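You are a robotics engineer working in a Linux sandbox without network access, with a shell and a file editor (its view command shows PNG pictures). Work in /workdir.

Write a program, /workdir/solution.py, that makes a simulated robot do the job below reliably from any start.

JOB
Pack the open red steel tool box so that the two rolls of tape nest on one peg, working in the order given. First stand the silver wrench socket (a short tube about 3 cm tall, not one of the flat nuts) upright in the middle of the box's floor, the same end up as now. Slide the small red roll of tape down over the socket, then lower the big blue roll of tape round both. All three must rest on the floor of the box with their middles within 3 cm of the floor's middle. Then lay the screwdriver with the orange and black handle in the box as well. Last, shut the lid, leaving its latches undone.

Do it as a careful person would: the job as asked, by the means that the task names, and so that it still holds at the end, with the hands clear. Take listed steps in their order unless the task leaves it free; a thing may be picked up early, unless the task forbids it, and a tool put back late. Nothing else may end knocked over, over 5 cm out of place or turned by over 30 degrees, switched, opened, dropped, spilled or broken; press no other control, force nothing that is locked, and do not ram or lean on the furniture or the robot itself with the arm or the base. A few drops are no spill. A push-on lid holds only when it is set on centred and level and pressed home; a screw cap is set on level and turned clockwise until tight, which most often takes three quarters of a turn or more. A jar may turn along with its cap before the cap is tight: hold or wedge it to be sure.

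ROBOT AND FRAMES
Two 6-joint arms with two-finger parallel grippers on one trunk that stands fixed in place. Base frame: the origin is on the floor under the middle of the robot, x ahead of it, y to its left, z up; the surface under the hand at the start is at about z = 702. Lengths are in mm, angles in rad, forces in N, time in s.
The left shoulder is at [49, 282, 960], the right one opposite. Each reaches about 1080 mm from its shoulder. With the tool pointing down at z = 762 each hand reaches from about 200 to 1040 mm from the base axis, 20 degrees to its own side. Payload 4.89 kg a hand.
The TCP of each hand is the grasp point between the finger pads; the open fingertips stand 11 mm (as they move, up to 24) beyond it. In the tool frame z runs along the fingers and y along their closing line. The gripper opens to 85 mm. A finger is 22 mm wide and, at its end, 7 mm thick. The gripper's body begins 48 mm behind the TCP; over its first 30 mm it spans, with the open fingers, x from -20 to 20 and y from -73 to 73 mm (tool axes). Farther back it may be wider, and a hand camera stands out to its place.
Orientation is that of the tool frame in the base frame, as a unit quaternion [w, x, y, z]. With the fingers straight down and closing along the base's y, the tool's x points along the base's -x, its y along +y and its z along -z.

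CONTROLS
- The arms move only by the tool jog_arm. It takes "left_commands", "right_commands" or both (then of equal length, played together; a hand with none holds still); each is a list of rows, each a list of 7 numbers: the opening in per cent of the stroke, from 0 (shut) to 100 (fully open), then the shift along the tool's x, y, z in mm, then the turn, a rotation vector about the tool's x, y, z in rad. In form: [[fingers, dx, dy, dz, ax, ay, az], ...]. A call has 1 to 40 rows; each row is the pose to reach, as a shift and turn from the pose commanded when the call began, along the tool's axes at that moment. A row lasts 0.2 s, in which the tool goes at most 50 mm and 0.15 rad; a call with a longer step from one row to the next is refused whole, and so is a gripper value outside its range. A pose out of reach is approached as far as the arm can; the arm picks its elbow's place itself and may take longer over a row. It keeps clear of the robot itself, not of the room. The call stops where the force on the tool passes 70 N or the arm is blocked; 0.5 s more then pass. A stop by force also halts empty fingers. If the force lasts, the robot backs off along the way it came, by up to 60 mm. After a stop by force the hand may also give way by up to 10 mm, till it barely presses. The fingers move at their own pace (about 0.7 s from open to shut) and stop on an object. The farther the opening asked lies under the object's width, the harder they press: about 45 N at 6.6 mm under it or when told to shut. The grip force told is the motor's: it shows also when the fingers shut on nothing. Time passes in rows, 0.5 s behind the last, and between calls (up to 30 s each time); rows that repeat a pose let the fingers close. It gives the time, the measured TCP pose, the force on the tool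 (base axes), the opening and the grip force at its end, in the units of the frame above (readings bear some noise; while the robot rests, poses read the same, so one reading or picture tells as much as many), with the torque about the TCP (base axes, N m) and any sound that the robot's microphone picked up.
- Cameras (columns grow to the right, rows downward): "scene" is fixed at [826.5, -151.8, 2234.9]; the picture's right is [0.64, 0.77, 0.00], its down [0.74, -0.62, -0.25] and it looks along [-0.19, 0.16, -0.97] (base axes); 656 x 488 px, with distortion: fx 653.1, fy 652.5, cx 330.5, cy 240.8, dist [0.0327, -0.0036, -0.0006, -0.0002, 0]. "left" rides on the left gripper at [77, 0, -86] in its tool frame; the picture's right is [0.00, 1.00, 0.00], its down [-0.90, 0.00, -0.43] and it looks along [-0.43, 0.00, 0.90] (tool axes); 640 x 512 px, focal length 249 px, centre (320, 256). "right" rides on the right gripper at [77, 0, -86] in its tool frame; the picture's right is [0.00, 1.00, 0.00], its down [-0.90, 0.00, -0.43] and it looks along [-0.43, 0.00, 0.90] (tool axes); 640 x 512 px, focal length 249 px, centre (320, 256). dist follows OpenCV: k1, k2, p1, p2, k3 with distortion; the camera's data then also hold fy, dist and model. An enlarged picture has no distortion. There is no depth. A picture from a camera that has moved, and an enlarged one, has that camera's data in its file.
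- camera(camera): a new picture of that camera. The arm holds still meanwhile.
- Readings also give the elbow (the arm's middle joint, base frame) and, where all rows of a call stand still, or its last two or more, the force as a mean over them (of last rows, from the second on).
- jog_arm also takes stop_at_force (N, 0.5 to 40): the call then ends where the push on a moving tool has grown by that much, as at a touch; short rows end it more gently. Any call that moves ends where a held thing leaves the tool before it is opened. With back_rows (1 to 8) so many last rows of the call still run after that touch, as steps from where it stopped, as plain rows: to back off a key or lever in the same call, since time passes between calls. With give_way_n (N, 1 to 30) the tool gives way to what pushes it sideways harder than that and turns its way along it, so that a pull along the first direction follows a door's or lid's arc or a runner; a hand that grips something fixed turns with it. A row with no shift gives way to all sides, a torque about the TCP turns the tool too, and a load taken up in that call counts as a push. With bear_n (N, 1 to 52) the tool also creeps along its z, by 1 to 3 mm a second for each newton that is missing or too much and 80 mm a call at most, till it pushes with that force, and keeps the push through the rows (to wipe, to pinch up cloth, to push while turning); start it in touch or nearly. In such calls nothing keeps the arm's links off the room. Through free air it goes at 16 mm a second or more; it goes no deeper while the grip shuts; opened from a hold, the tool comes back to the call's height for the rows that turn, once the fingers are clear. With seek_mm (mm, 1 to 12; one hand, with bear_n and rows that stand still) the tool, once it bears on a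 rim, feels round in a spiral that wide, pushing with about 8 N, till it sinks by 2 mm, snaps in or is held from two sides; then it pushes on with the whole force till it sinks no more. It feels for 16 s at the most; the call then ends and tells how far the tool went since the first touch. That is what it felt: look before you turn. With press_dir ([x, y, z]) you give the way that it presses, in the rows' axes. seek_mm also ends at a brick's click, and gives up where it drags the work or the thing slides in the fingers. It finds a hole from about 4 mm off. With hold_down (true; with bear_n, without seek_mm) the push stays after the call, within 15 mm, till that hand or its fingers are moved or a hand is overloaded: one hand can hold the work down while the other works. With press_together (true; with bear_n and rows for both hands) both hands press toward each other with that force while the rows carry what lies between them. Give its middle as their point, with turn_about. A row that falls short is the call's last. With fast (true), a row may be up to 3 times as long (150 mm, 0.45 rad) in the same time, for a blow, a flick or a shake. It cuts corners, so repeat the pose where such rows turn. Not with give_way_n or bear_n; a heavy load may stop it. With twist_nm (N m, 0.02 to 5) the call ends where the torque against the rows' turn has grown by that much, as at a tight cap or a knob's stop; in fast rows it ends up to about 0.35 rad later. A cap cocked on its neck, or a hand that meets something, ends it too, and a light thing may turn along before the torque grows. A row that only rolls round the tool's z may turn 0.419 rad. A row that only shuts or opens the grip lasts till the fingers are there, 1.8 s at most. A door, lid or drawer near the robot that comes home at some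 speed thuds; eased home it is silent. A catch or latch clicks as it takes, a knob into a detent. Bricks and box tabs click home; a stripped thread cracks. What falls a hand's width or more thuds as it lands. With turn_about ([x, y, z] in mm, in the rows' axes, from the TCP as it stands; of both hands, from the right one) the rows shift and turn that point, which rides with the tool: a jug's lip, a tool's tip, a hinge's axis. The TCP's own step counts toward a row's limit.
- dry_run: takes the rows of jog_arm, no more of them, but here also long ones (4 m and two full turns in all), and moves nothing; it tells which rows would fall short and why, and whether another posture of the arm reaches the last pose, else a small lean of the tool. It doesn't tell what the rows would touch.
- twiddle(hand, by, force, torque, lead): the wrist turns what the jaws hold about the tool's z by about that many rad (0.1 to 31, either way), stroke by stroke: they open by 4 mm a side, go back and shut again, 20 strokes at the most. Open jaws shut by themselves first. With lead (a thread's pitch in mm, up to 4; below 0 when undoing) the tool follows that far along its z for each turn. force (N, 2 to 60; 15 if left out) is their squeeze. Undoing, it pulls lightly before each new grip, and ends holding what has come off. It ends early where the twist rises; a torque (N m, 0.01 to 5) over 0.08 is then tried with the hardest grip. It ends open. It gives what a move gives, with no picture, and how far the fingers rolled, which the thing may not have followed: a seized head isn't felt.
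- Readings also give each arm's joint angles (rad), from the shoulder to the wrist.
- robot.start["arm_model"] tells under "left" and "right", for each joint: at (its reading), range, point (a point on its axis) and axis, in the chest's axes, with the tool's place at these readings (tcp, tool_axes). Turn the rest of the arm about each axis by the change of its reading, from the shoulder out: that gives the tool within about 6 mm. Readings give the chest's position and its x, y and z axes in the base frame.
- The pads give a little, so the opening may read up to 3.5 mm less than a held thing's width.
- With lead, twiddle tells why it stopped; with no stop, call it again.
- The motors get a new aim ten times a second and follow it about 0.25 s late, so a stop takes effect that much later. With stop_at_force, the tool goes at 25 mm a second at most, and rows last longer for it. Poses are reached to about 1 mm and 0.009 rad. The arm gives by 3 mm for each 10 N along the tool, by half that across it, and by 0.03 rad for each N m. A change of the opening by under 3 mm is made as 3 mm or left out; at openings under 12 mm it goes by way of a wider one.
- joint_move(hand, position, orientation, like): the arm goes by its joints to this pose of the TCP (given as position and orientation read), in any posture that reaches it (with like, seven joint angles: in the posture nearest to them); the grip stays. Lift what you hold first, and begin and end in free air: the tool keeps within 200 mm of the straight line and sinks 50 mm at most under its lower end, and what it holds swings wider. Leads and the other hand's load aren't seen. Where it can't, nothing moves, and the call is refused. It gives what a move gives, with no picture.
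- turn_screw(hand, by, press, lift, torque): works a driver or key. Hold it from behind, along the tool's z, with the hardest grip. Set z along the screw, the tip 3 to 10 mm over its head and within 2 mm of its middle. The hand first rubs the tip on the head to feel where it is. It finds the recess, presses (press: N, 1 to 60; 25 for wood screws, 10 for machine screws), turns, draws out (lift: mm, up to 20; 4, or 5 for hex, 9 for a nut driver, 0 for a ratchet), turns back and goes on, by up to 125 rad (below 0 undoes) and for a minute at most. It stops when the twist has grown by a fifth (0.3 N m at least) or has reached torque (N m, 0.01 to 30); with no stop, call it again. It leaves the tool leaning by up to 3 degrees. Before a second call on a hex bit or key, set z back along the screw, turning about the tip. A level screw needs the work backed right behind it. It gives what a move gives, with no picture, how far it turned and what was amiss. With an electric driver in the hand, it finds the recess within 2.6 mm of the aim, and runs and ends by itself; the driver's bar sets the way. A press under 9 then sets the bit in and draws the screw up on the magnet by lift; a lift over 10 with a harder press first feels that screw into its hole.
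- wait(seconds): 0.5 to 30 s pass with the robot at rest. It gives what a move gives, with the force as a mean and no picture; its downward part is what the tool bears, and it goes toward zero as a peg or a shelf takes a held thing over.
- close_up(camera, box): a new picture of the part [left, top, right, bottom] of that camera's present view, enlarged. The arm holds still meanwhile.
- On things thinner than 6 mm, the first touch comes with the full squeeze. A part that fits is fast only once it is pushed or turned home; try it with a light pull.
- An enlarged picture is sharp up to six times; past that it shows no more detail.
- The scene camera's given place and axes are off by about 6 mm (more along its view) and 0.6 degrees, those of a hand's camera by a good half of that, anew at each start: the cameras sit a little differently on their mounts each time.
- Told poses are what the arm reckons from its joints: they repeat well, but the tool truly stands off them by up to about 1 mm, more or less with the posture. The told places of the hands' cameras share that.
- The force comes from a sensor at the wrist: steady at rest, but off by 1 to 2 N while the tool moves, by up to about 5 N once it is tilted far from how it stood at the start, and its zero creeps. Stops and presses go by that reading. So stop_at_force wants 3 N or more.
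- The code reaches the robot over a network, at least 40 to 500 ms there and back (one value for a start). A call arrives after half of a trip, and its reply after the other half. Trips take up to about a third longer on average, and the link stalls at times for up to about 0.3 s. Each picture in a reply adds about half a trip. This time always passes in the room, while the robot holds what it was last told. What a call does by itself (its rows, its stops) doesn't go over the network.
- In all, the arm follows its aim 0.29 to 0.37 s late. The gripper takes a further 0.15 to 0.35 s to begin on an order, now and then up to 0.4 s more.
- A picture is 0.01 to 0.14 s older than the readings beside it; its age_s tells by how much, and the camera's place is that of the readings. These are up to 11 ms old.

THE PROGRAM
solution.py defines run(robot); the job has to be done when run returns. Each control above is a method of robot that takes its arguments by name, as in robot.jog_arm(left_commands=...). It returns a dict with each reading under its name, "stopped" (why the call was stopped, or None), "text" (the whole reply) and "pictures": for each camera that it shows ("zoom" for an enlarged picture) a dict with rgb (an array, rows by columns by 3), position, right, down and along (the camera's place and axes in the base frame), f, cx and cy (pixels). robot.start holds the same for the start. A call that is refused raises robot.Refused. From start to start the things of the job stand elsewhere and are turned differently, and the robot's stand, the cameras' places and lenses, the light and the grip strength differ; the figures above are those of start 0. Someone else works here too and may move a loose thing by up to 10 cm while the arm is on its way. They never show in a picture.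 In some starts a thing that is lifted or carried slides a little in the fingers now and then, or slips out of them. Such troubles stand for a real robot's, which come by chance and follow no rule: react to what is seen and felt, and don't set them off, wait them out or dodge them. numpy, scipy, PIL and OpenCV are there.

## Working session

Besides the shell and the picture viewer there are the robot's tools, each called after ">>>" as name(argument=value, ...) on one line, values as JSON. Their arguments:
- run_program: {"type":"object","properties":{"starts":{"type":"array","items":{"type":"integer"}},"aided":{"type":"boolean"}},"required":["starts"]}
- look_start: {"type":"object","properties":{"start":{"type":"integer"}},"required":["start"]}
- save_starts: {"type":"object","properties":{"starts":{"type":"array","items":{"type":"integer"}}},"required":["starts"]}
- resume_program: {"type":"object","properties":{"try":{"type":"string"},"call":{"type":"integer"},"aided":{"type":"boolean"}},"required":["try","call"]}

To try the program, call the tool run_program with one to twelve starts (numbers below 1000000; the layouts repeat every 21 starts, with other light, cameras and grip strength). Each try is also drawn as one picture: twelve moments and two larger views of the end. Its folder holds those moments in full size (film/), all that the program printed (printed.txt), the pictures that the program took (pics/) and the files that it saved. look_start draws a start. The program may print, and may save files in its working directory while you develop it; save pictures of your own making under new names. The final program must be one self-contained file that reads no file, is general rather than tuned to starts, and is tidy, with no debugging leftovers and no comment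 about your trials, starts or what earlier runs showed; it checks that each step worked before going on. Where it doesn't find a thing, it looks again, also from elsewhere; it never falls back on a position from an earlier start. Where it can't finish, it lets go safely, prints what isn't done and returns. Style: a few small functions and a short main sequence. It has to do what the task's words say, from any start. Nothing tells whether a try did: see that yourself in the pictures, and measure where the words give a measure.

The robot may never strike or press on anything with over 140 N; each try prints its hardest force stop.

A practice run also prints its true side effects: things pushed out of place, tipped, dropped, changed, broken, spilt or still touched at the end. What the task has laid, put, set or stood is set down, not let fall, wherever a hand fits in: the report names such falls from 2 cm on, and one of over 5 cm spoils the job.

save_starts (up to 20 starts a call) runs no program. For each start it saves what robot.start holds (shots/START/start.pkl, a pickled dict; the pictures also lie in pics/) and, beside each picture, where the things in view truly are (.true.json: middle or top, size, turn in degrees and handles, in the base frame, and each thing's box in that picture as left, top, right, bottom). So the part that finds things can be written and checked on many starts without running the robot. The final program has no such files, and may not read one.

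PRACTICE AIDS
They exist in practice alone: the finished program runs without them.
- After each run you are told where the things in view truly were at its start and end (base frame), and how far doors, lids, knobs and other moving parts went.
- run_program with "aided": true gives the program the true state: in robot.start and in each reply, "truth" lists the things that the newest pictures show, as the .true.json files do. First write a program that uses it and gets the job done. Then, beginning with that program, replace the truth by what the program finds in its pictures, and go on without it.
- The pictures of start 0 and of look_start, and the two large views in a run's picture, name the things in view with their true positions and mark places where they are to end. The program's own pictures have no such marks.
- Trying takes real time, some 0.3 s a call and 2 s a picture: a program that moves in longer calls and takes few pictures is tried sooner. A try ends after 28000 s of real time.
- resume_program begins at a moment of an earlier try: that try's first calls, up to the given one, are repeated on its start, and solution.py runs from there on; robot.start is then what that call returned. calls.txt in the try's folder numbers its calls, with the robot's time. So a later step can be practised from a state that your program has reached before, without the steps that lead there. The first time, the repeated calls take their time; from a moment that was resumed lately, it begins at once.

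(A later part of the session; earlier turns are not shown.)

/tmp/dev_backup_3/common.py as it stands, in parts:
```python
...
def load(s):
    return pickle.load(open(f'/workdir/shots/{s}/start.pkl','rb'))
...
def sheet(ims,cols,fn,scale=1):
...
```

>>> run_program(starts=[0,2,4,6,8,10,12,14,16,18], aided=true)

```text
start 0: the program ran to its end; ended at 1357 s after 659 calls; force stops 0; side effects: screwdriver was dropped, not set down; cross screwdriver was let fall 10 cm into its place; picture: runs/051_start0/film.png
truly, at the start (base frame, mm): socket middle [317.0, -118.0, 716.0], turned 179.0 degrees; red tool box top [739.0, 239.0, 705.0], turned -91.0 degrees; insulating tape middle [435.0, -363.0, 711.0], turned 119.0 degrees; masking tape middle [496.0, -245.0, 714.0], turned -91.0 degrees; cross screwdriver middle [409.0, 68.0, 717.0], turned 162.0 degrees; tool box lid middle [905.0, 236.0, 896.0], turned to 100.0 degrees (shut 0.0, open 100.0); crimper anvil middle [574.0, 326.0, 819.0], slid to -0.0 (shut 0.0, open 11.0); left tool box latch middle [599.0, 382.0, 754.0], turned to 55.3 degrees (shut 0.0, open 60.0); right tool box latch middle [592.0, 103.0, 752.0], turned to 60.0 degrees (shut 0.0, open 60.0); crimper jaws middle [538.0, 322.0, 728.0], turned to -0.0 degrees (shut 0.0, open 6.0); rubber mallet middle [444.0, 297.0, 732.0], turned -127.0 degrees
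truly, at the end (base frame, mm): socket middle [741.0, 240.0, 719.0], turned -134.0 degrees; red tool box top [739.0, 239.0, 705.0], turned -91.0 degrees; insulating tape middle [742.0, 240.0, 714.0], turned -148.0 degrees; masking tape middle [744.0, 240.0, 717.0], turned -119.0 degrees; cross screwdriver middle [556.0, 254.0, 753.0], turned -136.0 degrees; tool box lid middle [905.0, 236.0, 896.0], turned to 100.0 degrees (shut 0.0, open 100.0); fuel bottle cap middle [650.0, -650.0, 886.0], turned -90.0 degrees
truly, parts that move: tool box lid turns from 0 (shut) to 100 (open) degrees: 100 at the start, 100 to 100 on the way, 100 at the end; crimper anvil slides from 0 (shut) to 11 (open) mm: -0 at the start, -0 to -0 on the way, -0 at the end; left tool box latch turns from 0 (shut) to 60 (open) degrees: 55.3 at the start, 55.3 to 55.8 on the way, 55.8 at the end; right tool box latch turns from 0 (shut) to 60 (open) degrees: 60 at the start, 60 to 60 on the way, 60 at the end; crimper jaws turns from 0 (shut) to 6 (open) degrees: -0 at the start, -0 to -0 on the way, -0 at the end; white hub carton right flap turns from -90 (shut) to 176 (open) degrees: 175 at the start, 175 to 175 on the way, 175 at the end; green brake pad box lid turns from 0 (shut) to 150 (open) degrees: -0 at the start, -0 to -0 on the way, -0 at the end; blue brake pad box lid turns from 0 (shut) to 150 (open) degrees: -0 at the start, -0 to -0 on the way, -0 at the end

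start 2: the program ran to its end; ended at 1418 s after 619 calls; force stops 0; side effects: insulating tape was dropped, not set down; tape roll was dropped, not set down; insulating tape was let fall 13 cm into its place; masking tape was let fall 11 cm into its place; picture: runs/051_start2/film.png
truly, at the start (base frame, mm): socket middle [543.0, 49.0, 716.0], turned 149.0 degrees; red tool box top [739.0, 189.0, 705.0], turned -91.0 degrees; insulating tape middle [384.0, -421.0, 711.0], turned -138.0 degrees; masking tape middle [362.0, -161.0, 714.0], turned -51.0 degrees; cross screwdriver middle [504.0, -86.0, 717.0], turned -101.0 degrees; tool box lid middle [905.0, 186.0, 896.0], turned to 100.0 degrees (shut 0.0, open 100.0); crimper anvil middle [574.0, 276.0, 819.0], slid to -0.0 (shut 0.0, open 11.0); left tool box latch middle [599.0, 332.0, 754.0], turned to 55.3 degrees (shut 0.0, open 60.0); crimper jaws middle [538.0, 272.0, 728.0], turned to -0.0 degrees (shut 0.0, open 6.0); rubber mallet middle [444.0, 247.0, 732.0], turned -127.0 degrees; corner bead crimper middle [554.0, 416.0, 746.0], turned -84.0 degrees; red tool box middle [739.0, 189.0, 740.0], turned -91.0 degrees; right tool box latch middle [592.0, 53.0, 752.0], turned to 60.0 degrees (shut 0.0, open 60.0); spark plugs carton middle [615.0, -125.0, 729.0], turned -99.0 degrees; blue brake pad box lid middle [633.0, 537.0, 756.0], turned to -0.0 degrees (shut 0.0, open 150.0)
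truly, at the end (base frame, mm): socket middle [750.0, 198.0, 719.0], turned 154.0 degrees; insulating tape middle [747.0, 195.0, 714.0], turned 136.0 degrees; masking tape middle [746.0, 194.0, 717.0], turned -46.0 degrees; cross screwdriver middle [694.0, 121.0, 713.0], turned 120.0 degrees; tool box lid middle [740.0, 189.0, 805.0], turned to 3.0 degrees (shut 0.0, open 100.0); fuel bottle cap middle [650.0, -700.0, 886.0], turned -90.0 degrees
truly, parts that move: tool box lid turns from 0 (shut) to 100 (open) degrees: 100 at the start, 3 to 100 on the way, 3 at the end; crimper anvil slides from 0 (shut) to 11 (open) mm: -0 at the start, -0 to -0 on the way, -0 at the end; left tool box latch turns from 0 (shut) to 60 (open) degrees: 55.3 at the start, 55.2 to 55.5 on the way, 55.3 at the end; crimper jaws turns from 0 (shut) to 6 (open) degrees: -0 at the start, -0 to -0 on the way, -0 at the end; right tool box latch turns from 0 (shut) to 60 (open) degrees: 60 at the start, -0 to 60 on the way, 0 at the end; blue brake pad box lid turns from 0 (shut) to 150 (open) degrees: -0 at the start, -0 to -0 on the way, -0 at the end; white hub carton right flap turns from -90 (shut) to 176 (open) degrees: 175 at the start, 175 to 175 on the way, 175 at the end; green brake pad box lid turns from 0 (shut) to 150 (open) degrees: -0 at the start, -0 to -0 on the way, -0 at the end

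start 4: the program ran to its end; ended at 1224 s after 573 calls; force stops 0; side effects: none; picture: runs/051_start4/film.png
truly, at the start (base frame, mm): socket middle [414.0, 5.0, 716.0], turned 78.0 degrees; red tool box top [739.0, 189.0, 705.0], turned -91.0 degrees; insulating tape middle [505.0, -207.0, 711.0], turned -94.0 degrees; masking tape middle [335.0, -339.0, 714.0], turned 10.0 degrees; cross screwdriver middle [258.0, -24.0, 717.0], turned 93.0 degrees; tool box lid middle [905.0, 186.0, 896.0], turned to 100.0 degrees (shut 0.0, open 100.0); crimper anvil middle [574.0, 276.0, 819.0], slid to -0.0 (shut 0.0, open 11.0); spark plugs carton middle [615.0, -125.0, 729.0], turned -99.0 degrees; rubber mallet middle [444.0, 247.0, 732.0], turned -127.0 degrees; left tool box latch middle [599.0, 332.0, 754.0], turned to 55.3 degrees (shut 0.0, open 60.0)
truly, at the end (base frame, mm): socket middle [385.0, -327.0, 717.0], turned 66.0 degrees; red tool box top [739.0, 189.0, 705.0], turned -91.0 degrees; insulating tape middle [505.0, -207.0, 711.0], turned 52.0 degrees; masking tape middle [336.0, -341.0, 730.0], turned 37.0 degrees; cross screwdriver middle [258.0, -24.0, 717.0], turned 93.0 degrees; tool box lid middle [905.0, 186.0, 896.0], turned to 100.0 degrees (shut 0.0, open 100.0); fuel bottle cap middle [650.0, -700.0, 886.0], turned -90.0 degrees
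truly, parts that move: tool box lid turns from 0 (shut) to 100 (open) degrees: 100 at the start, 100 to 100 on the way, 100 at the end; crimper anvil slides from 0 (shut) to 11 (open) mm: -0 at the start, -0 to -0 on the way, -0 at the end; left tool box latch turns from 0 (shut) to 60 (open) degrees: 55.3 at the start, 55.3 to 55.4 on the way, 55.4 at the end; right tool box latch turns from 0 (shut) to 60 (open) degrees: 60 at the start, 60 to 60 on the way, 60 at the end; crimper jaws turns from 0 (shut) to 6 (open) degrees: -0 at the start, -0 to -0 on the way, -0 at the end; white hub carton right flap turns from -90 (shut) to 176 (open) degrees: 175 at the start, 175 to 175 on the way, 175 at the end; green brake pad box lid turns from 0 (shut) to 150 (open) degrees: -0 at the start, -0 to -0 on the way, -0 at the end; blue brake pad box lid turns from 0 (shut) to 150 (open) degrees: -0 at the start, -0 to -0 on the way, -0 at the end

start 6: the program ran to its end; ended at 969 s after 459 calls; force stops 0; side effects: tape roll was dropped, not set down; screwdriver was dropped, not set down; masking tape was let fall 12 cm into its place; cross screwdriver was let fall 10 cm into its place; picture: runs/051_start6/film.png
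truly, at the start (base frame, mm): socket middle [281.0, -269.0, 716.0], turned -5.0 degrees; red tool box top [739.0, 139.0, 705.0], turned -91.0 degrees; insulating tape middle [352.0, -305.0, 711.0], turned -22.0 degrees; masking tape middle [490.0, -407.0, 714.0], turned -109.0 degrees; cross screwdriver middle [403.0, -40.0, 717.0], turned -158.0 degrees; tool box lid middle [905.0, 136.0, 896.0], turned to 100.0 degrees (shut 0.0, open 100.0); crimper anvil middle [574.0, 226.0, 819.0], slid to -0.0 (shut 0.0, open 11.0); right tool box latch middle [592.0, 3.0, 752.0], turned to 60.0 degrees (shut 0.0, open 60.0); left tool box latch middle [599.0, 282.0, 754.0], turned to 55.3 degrees (shut 0.0, open 60.0); crimper jaws middle [538.0, 222.0, 728.0], turned to -0.0 degrees (shut 0.0, open 6.0); rubber mallet middle [444.0, 197.0, 732.0], turned -127.0 degrees; corner bead crimper middle [554.0, 366.0, 746.0], turned -84.0 degrees; red tool box middle [739.0, 139.0, 740.0], turned -91.0 degrees
truly, at the end (base frame, mm): socket middle [742.0, 139.0, 719.0], turned -44.0 degrees; red tool box top [739.0, 139.0, 705.0], turned -91.0 degrees; insulating tape middle [741.0, 143.0, 714.0], turned 14.0 degrees; masking tape middle [740.0, 140.0, 717.0], turned -16.0 degrees; cross screwdriver middle [642.0, 1.0, 771.0], turned 178.0 degrees; tool box lid middle [905.0, 136.0, 896.0], turned to 100.0 degrees (shut 0.0, open 100.0); fuel bottle cap middle [650.0, -750.0, 886.0], turned -90.0 degrees
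truly, parts that move: tool box lid turns from 0 (shut) to 100 (open) degrees: 100 at the start, 100 to 100 on the way, 100 at the end; crimper anvil slides from 0 (shut) to 11 (open) mm: -0 at the start, -0 to -0 on the way, -0 at the end; right tool box latch turns from 0 (shut) to 60 (open) degrees: 60 at the start, 60 to 60 on the way, 60 at the end; left tool box latch turns from 0 (shut) to 60 (open) degrees: 55.3 at the start, 55.3 to 55.4 on the way, 55.4 at the end; crimper jaws turns from 0 (shut) to 6 (open) degrees: -0 at the start, -0 to -0 on the way, -0 at the end; white hub carton right flap turns from -90 (shut) to 176 (open) degrees: 175 at the start, 175 to 175 on the way, 175 at the end; green brake pad box lid turns from 0 (shut) to 150 (open) degrees: -0 at the start, -0 to -0 on the way, -0 at the end; blue brake pad box lid turns from 0 (shut) to 150 (open) degrees: -0 at the start, -0 to -0 on the way, -0 at the end

start 8: the program ran to its end; ended at 856 s after 404 calls; force stops 0; side effects: insulating tape was dropped, not set down; insulating tape was let fall 13 cm into its place; picture: runs/051_start8/film.png
truly, at the start (base frame, mm): socket middle [262.0, -255.0, 716.0], turned 19.0 degrees; red tool box top [739.0, 189.0, 705.0], turned -91.0 degrees; insulating tape middle [346.0, -95.0, 711.0], turned 165.0 degrees; masking tape middle [451.0, -433.0, 714.0], turned -107.0 degrees; cross screwdriver middle [334.0, 25.0, 717.0], turned 6.0 degrees; tool box lid middle [905.0, 186.0, 896.0], turned to 100.0 degrees (shut 0.0, open 100.0); crimper anvil middle [574.0, 276.0, 819.0], slid to -0.0 (shut 0.0, open 11.0); rubber mallet middle [444.0, 247.0, 732.0], turned -127.0 degrees; left tool box latch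 middle [599.0, 332.0, 754.0], turned to 55.3 degrees (shut 0.0, open 60.0); crimper jaws middle [538.0, 272.0, 728.0], turned to -0.0 degrees (shut 0.0, open 6.0); right tool box latch middle [592.0, 53.0, 752.0], turned to 60.0 degrees (shut 0.0, open 60.0); corner bead crimper middle [554.0, 416.0, 746.0], turned -84.0 degrees; red tool box middle [739.0, 189.0, 740.0], turned -91.0 degrees
truly, at the end (base frame, mm): socket middle [739.0, 190.0, 719.0], turned -45.0 degrees; red tool box top [739.0, 189.0, 705.0], turned -91.0 degrees; insulating tape middle [743.0, 193.0, 714.0], turned -177.0 degrees; masking tape middle [737.0, 190.0, 717.0], turned -143.0 degrees; cross screwdriver middle [731.0, 310.0, 720.0], turned 158.0 degrees; tool box lid middle [738.0, 189.0, 799.0], turned to -0.0 degrees (shut 0.0, open 100.0); fuel bottle cap middle [650.0, -700.0, 886.0], turned -90.0 degrees
truly, parts that move: tool box lid turns from 0 (shut) to 100 (open) degrees: 100 at the start, -0 to 100 on the way, -0 at the end; crimper anvil slides from 0 (shut) to 11 (open) mm: -0 at the start, -0 to -0 on the way, -0 at the end; left tool box latch turns from 0 (shut) to 60 (open) degrees: 55.3 at the start, 55.3 to 55.6 on the way, 55.4 at the end; crimper jaws turns from 0 (shut) to 6 (open) degrees: -0 at the start, -0 to -0 on the way, -0 at the end; right tool box latch turns from 0 (shut) to 60 (open) degrees: 60 at the start, 60 to 60 on the way, 60 at the end; white hub carton right flap turns from -90 (shut) to 176 (open) degrees: 175 at the start, 175 to 175 on the way, 175 at the end; green brake pad box lid turns from 0 (shut) to 150 (open) degrees: -0 at the start, -0 to -0 on the way, -0 at the end; blue brake pad box lid turns from 0 (shut) to 150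 (open) degrees: -0 at the start, -0 to -0 on the way, -0 at the end

start 10: the program ran to its end; ended at 2815 s after 1367 calls; force stops 0; side effects: tape roll was dropped, not set down; masking tape was let fall 10 cm into its place; picture: runs/051_start10/film.png
truly, at the start (base frame, mm): socket middle [499.0, 64.0, 716.0], turned -104.0 degrees; red tool box top [724.0, 228.0, 705.0], turned 89.0 degrees; insulating tape middle [323.0, 6.0, 711.0], turned 26.0 degrees; masking tape middle [483.0, -244.0, 714.0], turned -40.0 degrees; cross screwdriver middle [340.0, 80.0, 717.0], turned 0.0 degrees; tool box lid middle [558.0, 233.0, 896.0], turned to 100.0 degrees (shut 0.0, open 100.0); crimper anvil middle [518.0, 344.0, 819.0], slid to -0.0 (shut 0.0, open 11.0); rubber mallet middle [394.0, 303.0, 732.0], turned -126.0 degrees; crimper jaws middle [483.0, 339.0, 728.0], turned to -0.0 degrees (shut 0.0, open 6.0); corner bead crimper middle [495.0, 484.0, 746.0], turned -82.0 degrees; spark plugs carton middle [565.0, -75.0, 729.0], turned -99.0 degrees; blue brake pad box lid middle [583.0, 587.0, 756.0], turned to -0.0 degrees (shut 0.0, open 150.0)
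truly, at the end (base frame, mm): socket middle [722.0, 228.0, 719.0], turned -15.0 degrees; red tool box top [724.0, 228.0, 705.0], turned 88.0 degrees; insulating tape middle [721.0, 230.0, 714.0], turned 143.0 degrees; masking tape middle [901.0, 217.0, 758.0], turned 89.0 degrees; cross screwdriver middle [340.0, 80.0, 717.0], turned 0.0 degrees; tool box lid middle [558.0, 233.0, 896.0], turned to 100.0 degrees (shut 0.0, open 100.0); fuel bottle cap middle [600.0, -650.0, 886.0], turned -90.0 degrees
truly, parts that move: tool box lid turns from 0 (shut) to 100 (open) degrees: 100 at the start, 100 to 100 on the way, 100 at the end; crimper anvil slides from 0 (shut) to 11 (open) mm: -0 at the start, -0 to -0 on the way, -0 at the end; crimper jaws turns from 0 (shut) to 6 (open) degrees: -0 at the start, -0 to -0 on the way, -0 at the end; blue brake pad box lid turns from 0 (shut) to 150 (open) degrees: -0 at the start, -0 to -0 on the way, -0 at the end; left tool box latch turns from 0 (shut) to 60 (open) degrees: 60 at the start, 60 to 60 on the way, 60 at the end; right tool box latch turns from 0 (shut) to 60 (open) degrees: 60 at the start, 60 to 60 on the way, 60 at the end; white hub carton right flap turns from -90 (shut) to 176 (open) degrees: 175 at the start, 175 to 175 on the way, 175 at the end; green brake pad box lid turns from 0 (shut) to 150 (open) degrees: -0 at the start, -0 to -0 on the way, -0 at the end

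start 12: the program ran to its end; ended at 721 s after 351 calls; force stops 0; side effects: tape roll was dropped, not set down; masking tape was let fall 13 cm into its place; picture: runs/051_start12/film.png
truly, at the start (base frame, mm): socket middle [277.0, -207.0, 716.0], turned 101.0 degrees; red tool box top [739.0, 189.0, 705.0], turned -91.0 degrees; insulating tape middle [297.0, -115.0, 711.0], turned 87.0 degrees; masking tape middle [409.0, -296.0, 714.0], turned 67.0 degrees; cross screwdriver middle [418.0, 2.0, 717.0], turned -17.0 degrees; tool box lid middle [905.0, 186.0, 896.0], turned to 100.0 degrees (shut 0.0, open 100.0); crimper anvil middle [574.0, 276.0, 819.0], slid to -0.0 (shut 0.0, open 11.0); spark plugs carton middle [615.0, -125.0, 729.0], turned -99.0 degrees; rubber mallet middle [444.0, 247.0, 732.0], turned -127.0 degrees; left tool box latch middle [599.0, 332.0, 754.0], turned to 55.3 degrees (shut 0.0, open 60.0); crimper jaws middle [538.0, 272.0, 728.0], turned to -0.0 degrees (shut 0.0, open 6.0); right tool box latch middle [592.0, 53.0, 752.0], turned to 60.0 degrees (shut 0.0, open 60.0); corner bead crimper middle [554.0, 416.0, 746.0], turned -84.0 degrees
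truly, at the end (base frame, mm): socket middle [740.0, 188.0, 719.0], turned 165.0 degrees; red tool box top [739.0, 189.0, 705.0], turned -91.0 degrees; insulating tape middle [740.0, 188.0, 714.0], turned -63.0 degrees; masking tape middle [740.0, 186.0, 717.0], turned 81.0 degrees; cross screwdriver middle [730.0, 274.0, 717.0], turned -155.0 degrees; tool box lid middle [738.0, 189.0, 799.0], turned to -0.0 degrees (shut 0.0, open 100.0); fuel bottle cap middle [650.0, -700.0, 886.0], turned -90.0 degrees
truly, parts that move: tool box lid turns from 0 (shut) to 100 (open) degrees: 100 at the start, -0 to 100 on the way, -0 at the end; crimper anvil slides from 0 (shut) to 11 (open) mm: -0 at the start, -0 to -0 on the way, -0 at the end; left tool box latch turns from 0 (shut) to 60 (open) degrees: 55.3 at the start, 55.3 to 55.5 on the way, 55.5 at the end; crimper jaws turns from 0 (shut) to 6 (open) degrees: -0 at the start, -0 to -0 on the way, -0 at the end; right tool box latch turns from 0 (shut) to 60 (open) degrees: 60 at the start, 60 to 60 on the way, 60 at the end; white hub carton right flap turns from -90 (shut) to 176 (open) degrees: 175 at the start, 175 to 175 on the way, 175 at the end; green brake pad box lid turns from 0 (shut) to 150 (open) degrees: -0 at the start, -0 to -0 on the way, -0 at the end; blue brake pad box lid turns from 0 (shut) to 150 (open) degrees: -0 at the start, -0 to -0 on the way, -0 at the end

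start 14: the program ran to its end; ended at 883 s after 439 calls; force stops 0; side effects: insulating tape was dropped, not set down; screwdriver was dropped, not set down; insulating tape was let fall 15 cm into its place; cross screwdriver was let fall 13 cm into its place; picture: runs/051_start14/film.png
truly, at the start (base frame, mm): socket middle [222.0, -198.0, 716.0], turned 6.0 degrees; red tool box top [689.0, 189.0, 705.0], turned -91.0 degrees; insulating tape middle [307.0, -49.0, 711.0], turned -11.0 degrees; masking tape middle [612.0, -310.0, 714.0], turned -177.0 degrees; cross screwdriver middle [384.0, 26.0, 717.0], turned 5.0 degrees; tool box lid middle [855.0, 186.0, 896.0], turned to 100.0 degrees (shut 0.0, open 100.0); crimper anvil middle [524.0, 276.0, 819.0], slid to -0.0 (shut 0.0, open 11.0); left tool box latch middle [549.0, 332.0, 754.0], turned to 55.3 degrees (shut 0.0, open 60.0)
truly, at the end (base frame, mm): socket middle [691.0, 192.0, 719.0], turned 115.0 degrees; red tool box top [689.0, 189.0, 705.0], turned -91.0 degrees; insulating tape middle [693.0, 193.0, 714.0], turned 27.0 degrees; masking tape middle [691.0, 193.0, 717.0], turned -150.0 degrees; cross screwdriver middle [634.0, 132.0, 717.0], turned 105.0 degrees; tool box lid middle [688.0, 189.0, 799.0], turned to -0.0 degrees (shut 0.0, open 100.0); fuel bottle cap middle [600.0, -700.0, 886.0], turned -90.0 degrees; fuel bottle middle [600.0, -700.0, 797.0], turned -90.0 degrees
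truly, parts that move: tool box lid turns from 0 (shut) to 100 (open) degrees: 100 at the start, -0 to 100 on the way, -0 at the end; crimper anvil slides from 0 (shut) to 11 (open) mm: -0 at the start, -0 to -0 on the way, -0 at the end; left tool box latch turns from 0 (shut) to 60 (open) degrees: 55.3 at the start, 55.2 to 55.5 on the way, 55.2 at the end; right tool box latch turns from 0 (shut) to 60 (open) degrees: 60 at the start, 60 to 60 on the way, 60 at the end; crimper jaws turns from 0 (shut) to 6 (open) degrees: -0 at the start, -0 to -0 on the way, -0 at the end; white hub carton right flap turns from -90 (shut) to 176 (open) degrees: 175 at the start, 175 to 175 on the way, 175 at the end; green brake pad box lid turns from 0 (shut) to 150 (open) degrees: -0 at the start, -0 to -0 on the way, -0 at the end; parts scale tare button slides from 0 (shut) to 2 (open) mm: -0 at the start, -0 to -0 on the way, -0 at the end

start 16: the program ran to its end; ended at 976 s after 463 calls; force stops 0; side effects: tape roll was dropped, not set down; masking tape was let fall 9 cm into its place; picture: runs/051_start16/film.png
truly, at the start (base frame, mm): socket middle [678.0, -53.0, 716.0], turned 27.0 degrees; red tool box top [671.0, 303.0, 705.0], turned -46.0 degrees; insulating tape middle [750.0, -436.0, 711.0], turned 88.0 degrees; masking tape middle [706.0, -183.0, 714.0], turned -136.0 degrees; cross screwdriver middle [564.0, -61.0, 717.0], turned -133.0 degrees; tool box lid middle [791.0, 417.0, 896.0], turned to 100.0 degrees (shut 0.0, open 100.0); crimper anvil middle [494.0, 247.0, 819.0], slid to -0.0 (shut 0.0, open 11.0); left tool box latch middle [471.0, 305.0, 754.0], turned to 55.3 degrees (shut 0.0, open 60.0); corner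 bead crimper middle [380.0, 333.0, 746.0], turned -39.0 degrees; rubber mallet middle [423.0, 135.0, 732.0], turned -82.0 degrees; crimper jaws middle [471.0, 219.0, 728.0], turned to -0.0 degrees (shut 0.0, open 6.0); blue brake pad box lid middle [351.0, 474.0, 756.0], turned to -0.0 degrees (shut 0.0, open 150.0); red tool box middle [671.0, 303.0, 740.0], turned -46.0 degrees; right tool box latch middle [664.0, 102.0, 752.0], turned to 60.0 degrees (shut 0.0, open 60.0); blue brake pad box middle [365.0, 491.0, 732.0], turned -39.0 degrees; green brake pad box lid middle [462.0, 593.0, 763.0], turned to -0.0 degrees (shut 0.0, open 150.0)
truly, at the end (base frame, mm): socket middle [669.0, 309.0, 719.0], turned 60.0 degrees; red tool box top [671.0, 303.0, 705.0], turned -46.0 degrees; insulating tape middle [673.0, 306.0, 714.0], turned -25.0 degrees; masking tape middle [672.0, 305.0, 717.0], turned -67.0 degrees; cross screwdriver middle [584.0, 326.0, 715.0], turned -78.0 degrees; tool box lid middle [671.0, 302.0, 799.0], turned to -0.0 degrees (shut 0.0, open 100.0); green brake pad box lid middle [462.0, 593.0, 763.0], turned to -0.0 degrees (shut 0.0, open 150.0)
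truly, parts that move: tool box lid turns from 0 (shut) to 100 (open) degrees: 100 at the start, -0 to 100 on the way, -0 at the end; crimper anvil slides from 0 (shut) to 11 (open) mm: -0 at the start, -0 to -0 on the way, -0 at the end; left tool box latch turns from 0 (shut) to 60 (open) degrees: 55.3 at the start, 55.2 to 55.5 on the way, 55.3 at the end; crimper jaws turns from 0 (shut) to 6 (open) degrees: -0 at the start, -0 to -0 on the way, -0 at the end; blue brake pad box lid turns from 0 (shut) to 150 (open) degrees: -0 at the start, -0 to -0 on the way, -0 at the end; right tool box latch turns from 0 (shut) to 60 (open) degrees: 60 at the start, 60 to 60 on the way, 60 at the end; green brake pad box lid turns from 0 (shut) to 150 (open) degrees: -0 at the start, -0 to -0 on the way, -0 at the end; white hub carton left flap turns from -90 (shut) to 176 (open) degrees: 175.5 at the start, 175.5 to 175.5 on the way, 175.5 at the end

start 18: the program ran to its end; ended at 1072 s after 537 calls; force stops 0; side effects: screwdriver was dropped, not set down; cross screwdriver was let fall 15 cm into its place; picture: runs/051_start18/film.png
truly, at the start (base frame, mm): socket middle [478.0, -101.0, 716.0], turned 72.0 degrees; red tool box top [789.0, 140.0, 705.0], turned -91.0 degrees; insulating tape middle [400.0, -391.0, 711.0], turned -19.0 degrees; masking tape middle [398.0, -223.0, 714.0], turned -70.0 degrees; cross screwdriver middle [523.0, -250.0, 717.0], turned 78.0 degrees; tool box lid middle [955.0, 136.0, 896.0], turned to 100.0 degrees (shut 0.0, open 100.0); crimper anvil middle [624.0, 226.0, 819.0], slid to -0.0 (shut 0.0, open 11.0); left tool box latch middle [649.0, 283.0, 754.0], turned to 55.3 degrees (shut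 0.0, open 60.0); rubber mallet middle [494.0, 197.0, 732.0], turned -127.0 degrees; crimper jaws middle [588.0, 222.0, 728.0], turned to -0.0 degrees (shut 0.0, open 6.0); corner bead crimper middle [604.0, 366.0, 746.0], turned -84.0 degrees
truly, at the end (base frame, mm): socket middle [790.0, 141.0, 719.0], turned 82.0 degrees; red tool box top [788.0, 140.0, 705.0], turned -91.0 degrees; insulating tape middle [790.0, 142.0, 714.0], turned -111.0 degrees; masking tape middle [791.0, 144.0, 717.0], turned -13.0 degrees; cross screwdriver middle [782.0, 58.0, 720.0], turned 148.0 degrees; tool box lid middle [788.0, 139.0, 799.0], turned to -0.0 degrees (shut 0.0, open 100.0); fuel bottle cap middle [700.0, -750.0, 886.0], turned -90.0 degrees
truly, parts that move: tool box lid turns from 0 (shut) to 100 (open) degrees: 100 at the start, -0 to 100 on the way, -0 at the end; crimper anvil slides from 0 (shut) to 11 (open) mm: -0 at the start, -0 to -0 on the way, -0 at the end; left tool box latch turns from 0 (shut) to 60 (open) degrees: 55.3 at the start, 55 to 55.5 on the way, 55 at the end; crimper jaws turns from 0 (shut) to 6 (open) degrees: -0 at the start, -0 to -0 on the way, -0 at the end; right tool box latch turns from 0 (shut) to 60 (open) degrees: 60 at the start, 60 to 60 on the way, 60 at the end; white hub carton right flap turns from -90 (shut) to 176 (open) degrees: 175 at the start, 175 to 175 on the way, 175 at the end; green brake pad box lid turns from 0 (shut) to 150 (open) degrees: -0 at the start, -0 to -0 on the way, -0 at the end; blue brake pad box lid turns from 0 (shut) to 150 (open) degrees: -0 at the start, -0 to -0 on the way, -0 at the end
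```

```bash
cd /workdir; cp /tmp/solution_050.py solution.py; for d in runs/051_start*; do echo "== ${d##*start} $(tail -2 $d/out.txt | tr '\n' ' ' | cut -c1-200)"; grep -E "!!|STOP|WARN|Error" $d/out.txt | grep -v "held thing left\|slipped out" | sed -E 's/ pose.*//' | uniq -c | cut -c1-140 | head -8; done
```

```text
== 0 not done: pack the screwdriver, shut the lid (the screwdriver could not be gripped) cpu 139 calls 659 
      1    !! take: Mishap('the blue tape has been moved')
      2    !! approach: Trouble('something is in the way of the blue tape')
      1    !! take: Mishap('the screwdriver has been moved')
      6    !! take: Trouble('the screwdriver could not be gripped')
== 10 not done: pack the blue tape, pack the screwdriver, shut the lid (the blue tape is not to be seen) cpu 152 calls 1367 
      6    !! locate: Trouble('the blue tape is not to be seen')
== 12 done: the box is packed and shut cpu 71 calls 351 
== 14 done: the box is packed and shut cpu 80 calls 439 
      1    !! take: Mishap('the blue tape has been moved')
      1    !! approach: Trouble('something is in the way of the blue tape')
== 16 done: the box is packed and shut cpu 79 calls 463 
      1    !! take: Mishap('the blue tape has been moved')
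== 18 done: the box is packed and shut cpu 87 calls 537 
      1    !! take: Mishap('the socket has been moved')
== 2 not done: shut the lid (the tool box is not to be seen) cpu 104 calls 619 
      1    !! take: Trouble('the blue tape could not be gripped')
      1    !! take: Mishap('the screwdriver has been moved')
      1    !! take: Trouble('the screwdriver could not be gripped')
== 4 not done: pack the socket, pack the red tape, pack the blue tape, pack the screwdriver, shut the lid (the socket could not be gripped) cpu 167 calls 573 
      6    !! take: Trouble('the socket could not be gripped')
== 6 not done: pack the screwdriver, shut the lid (no hand can move the screwdriver as it must) cpu 137 calls 459 
      6    !! best_move: Trouble('no hand can move the screwdriver as it must')
== 8 done: the box is packed and shut cpu 78 calls 404 
      1    !! take: Mishap('the red tape has been moved')
```

```bash
cd /workdir/dev; python - <<'E'
import glob,numpy as np,cv2,pickle
from PIL import Image
from common import sheet
import core
ims=[]
for s,th in ((0,'screwdriver'),(6,'screwdriver'),(2,'screwdriver'),(4,'socket')):
    L=pickle.load(open(f'/workdir/runs/051_start{s}/log.pkl','rb'))
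    E=[e for e in L if e['tag']=='find' and e['args'][1].name==th and len(e['args'][0])==4 and e['args'][3]==240]
    e=E[1] if s in (0,6) else E[2] if s==2 else E[2]
    t=e['truth']['cross screwdriver' if th=='screwdriver' else 'socket']
    print(s,len(E),np.round(e['result'][0],2),np.round(e['result'][1],2),t)
    for v in e['args'][0][:3]: ims.append(cv2.resize(np.uint8(np.clip(v.rgb,0,255)),(400,340)))
sheet(ims,3,'/tmp/a.png')
E
grep -E "best_move|feel|!!|find 4v screw" ../runs/051_start0/out.txt | tail -32 | head -16 | cut -c1-170
```

```text
0 7 0.62 [586.   288.9  733.     0.79] {'name': 'cross screwdriver', 'centre': [556.0, 254.0, 753.0], 'size': [204.0, 34.0, 31.0], 'yaw': -136.0, 'tilt': 48, 'foot_top_z': [689.0, 818.0], 'handles': [[592.0, 290.0, 777.0]]}
6 13 0.75 [ 6.874e+02 -5.000e-01  7.200e+02  3.170e+00] {'name': 'cross screwdriver', 'centre': [642.0, 1.0, 771.0], 'size': [204.0, 34.0, 31.0], 'yaw': 178.0, 'tilt': 37, 'foot_top_z': [696.0, 845.0], 'handles': [[687.0, 0.0, 737.0]]}
2 5 0.86 [570.2   13.4  736.     3.73] {'name': 'cross screwdriver', 'centre': [530.0, -12.0, 737.0], 'size': [204.0, 34.0, 31.0], 'yaw': -148.0, 'tilt': 140, 'foot_top_z': [676.0, 797.0], 'handles': [[574.0, 15.0, 759.0]]}
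   995 #482 feel short 29.0 at [587.4 286.4 862.1] F [-0.8, -2.2, 0.5]
   !! take: Mishap('the screwdriver has been moved') pose [587.4 286.4 862.1 0.72 0.00 -0.20] gap 52.1 t=994.9
  1033 #507 find 4v screwdriver (0.78 [588.9 288.0 750.0 3.85]) TRUE [556.0, 254.0, 753.0] tilt 48 yaw -136.0
  1033 #507 best_move Move(screwdriver left grip [586.4 285.9 779.9 6.99 0.00 -0.30] rel [784.4 140.3 734.9 5.91 0.00 -0.30])
  1047 #510 feel short 26.3 at [586.1 286.1 861.2] F [-1.5, -1.6, 0.2]
  1048 #511 feel short 81.4 at [586.1 286.0 861.3] F [-0.7, -2.1, -0.2]
   !! take: Trouble('the screwdriver could not be gripped') pose [586.1 286.0 861.3 0.71 0.01 -0.30] gap 52.1 t=1048.5
  1086 #535 find 4v screwdriver (0.78 [588.6 288.0 749.0 3.86]) TRUE [556.0, 254.0, 753.0] tilt 48 yaw -136.0
  1086 #535 best_move Move(screwdriver right grip [588.6 288.0 776.1 7.0 0.00 0.00] rel [717.1 121.1 732.1 5.21 0.00 0.00])
  1108 #539 feel short 33.2 at [589.5 287.6 864.3] F [0.3, -1.1, 2.2]
  1109 #540 feel short 88.0 at [589.1 288.1 864.1] F [-0.3, -1.5, 2.4]
   !! take: Trouble('the screwdriver could not be gripped') pose [589.1 288.1 864.1 0.72 0.00 -0.00] gap 52.4 t=1108.9
  1152 #565 find 4v screwdriver (0.78 [588.4 288.3 749.0 3.86]) TRUE [556.0, 254.0, 753.0] tilt 48 yaw -136.0
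  1152 #565 best_move Move(screwdriver right grip [583.7 284.1 780.4 7.0 0.00 -0.60] rel [713.8 126.4 736.4 5.21 0.00 -0.60])
  1174 #569 feel short 24.9 at [582.5 283.3 860.2] F [-0.4, -2.2, 1.3]
  1175 #570 feel short 79.3 at [582.7 283.4 859.7] F [0.4, -1.9, 0.6]Traceback (most recent call last):
  File "<stdin>", line 9, in <module>
IndexError: list index out of range
```

View /tmp/a.png

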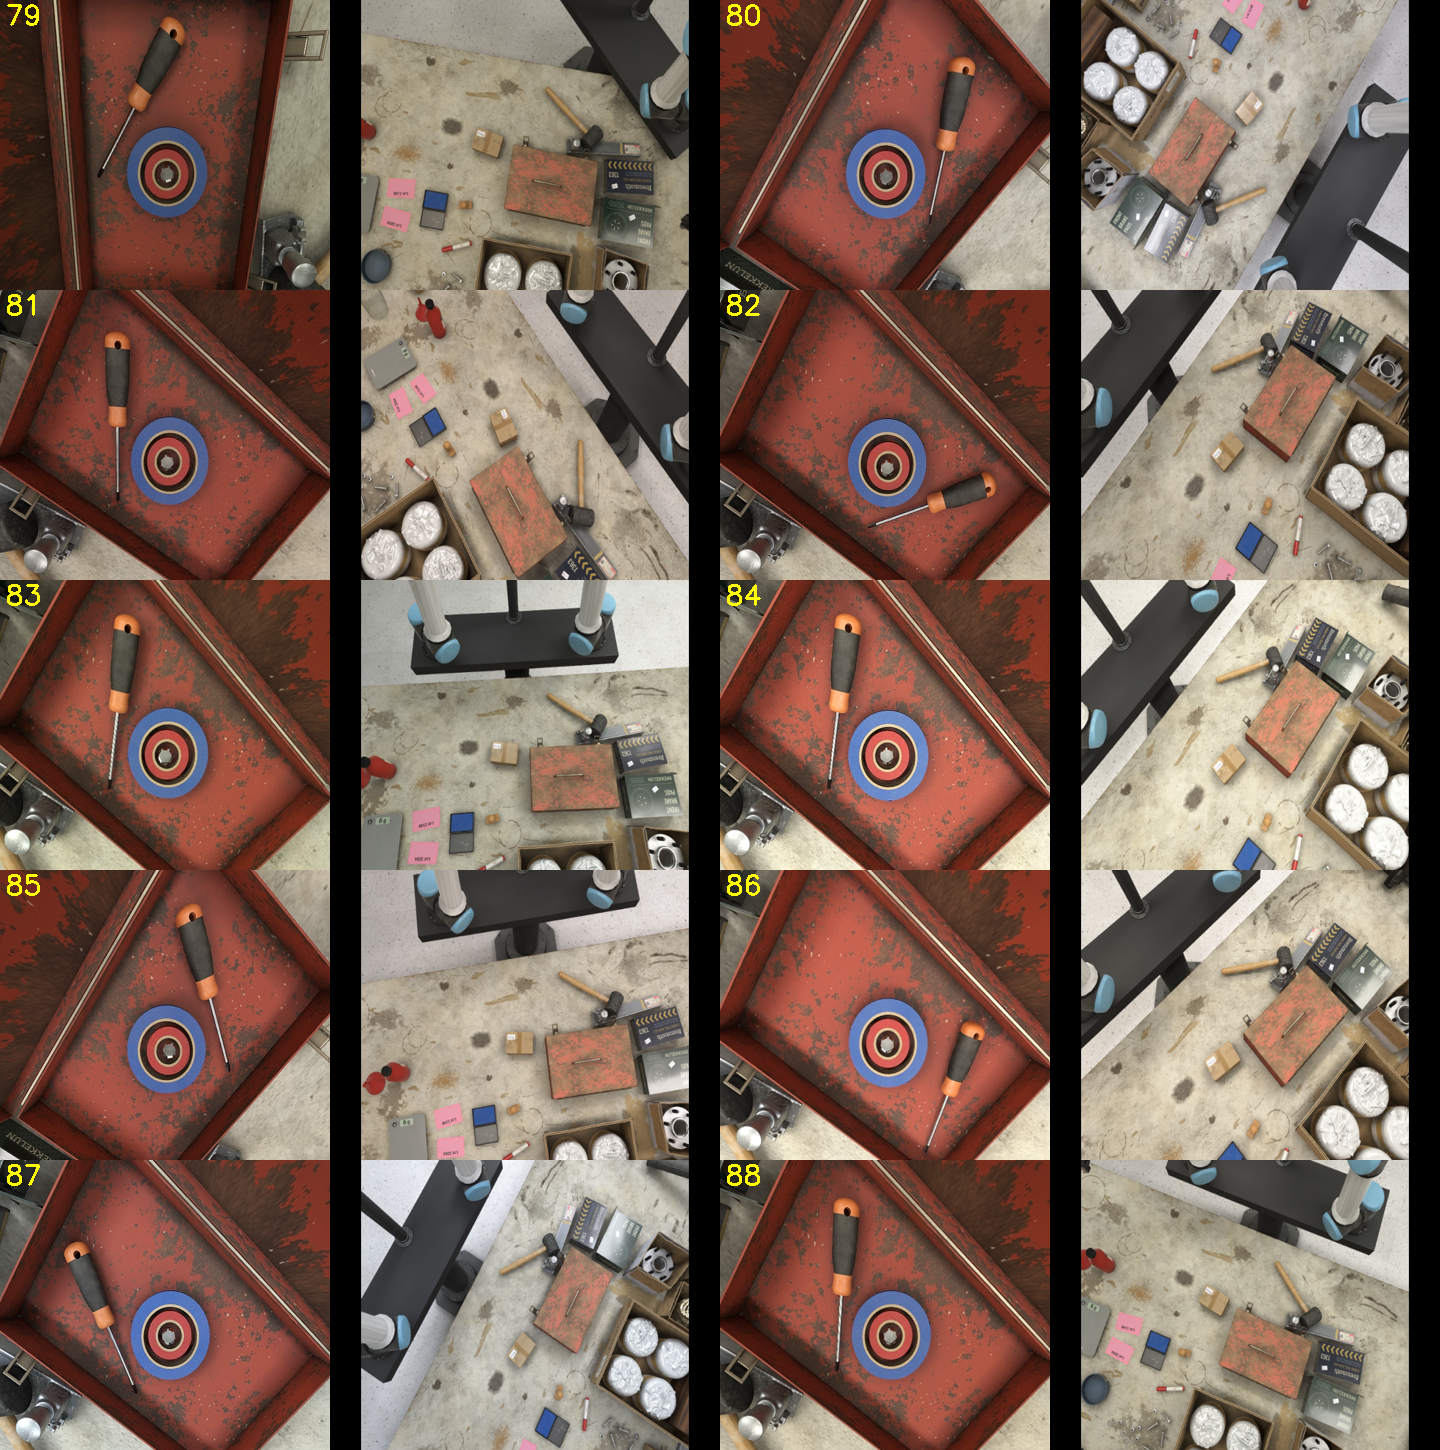

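```bash
cd /workdir; cmp solution.py /tmp/solution_050.py && echo same_as_050; cmp solution.py dev/core.py && echo same_as_core; wc solution.py; ls dev; grep -n "open(\|import \|truth\|pickle" solution.py
```

```text
same_as_050
same_as_core
 1267  7123 57698 solution.py
__pycache__
a.png
aided.py
b.png
base.py
chaos.json
check.py
collect.py
common.py
core.py
ed.py
exp1.py
exp2.py
exp3.py
exp4.py
harness.py
homes.json
logs.py
mk.sh
mounts.pkl
old
p0_head.py
p1_geom.py
p2_plan.py
p4_view.py
p5_find.py
p6_arms.py
p7_job.py
raw_stance.py
rep.sh
sc0.png
sc1.png
sc2.png
sc3.png
t_10.py
t_14.py
t_50.py
t_62.py
t_box.py
t_box2.py
t_box3.py
t_cal.py
t_cal2.py
t_cal3.py
t_chg.py
t_clut.py
t_drop.py
t_false.py
t_false2.py
t_false3.py
t_find.py
t_front.py
t_glint.py
t_glint2.py
t_glint3.py
t_glint4.py
t_lid.py
t_ly.py
t_misc.py
t_plan.py
t_rank.py
t_rank2.py
t_route.py
t_sock.py
t_sock2.py
t_stance0.py
t_stance1.py
t_stance2.py
t_stance3.py
t_stance4.py
t_stance5.py
t_tip.py
t_vant.py
6:from collections import Counter
7:from contextlib import suppress
8:from dataclasses import dataclass, replace
9:from itertools import combinations, product
11:import cv2
12:import numpy as np
13:from scipy import ndimage, optimize
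14:from scipy.spatial.transform import Rotation
```

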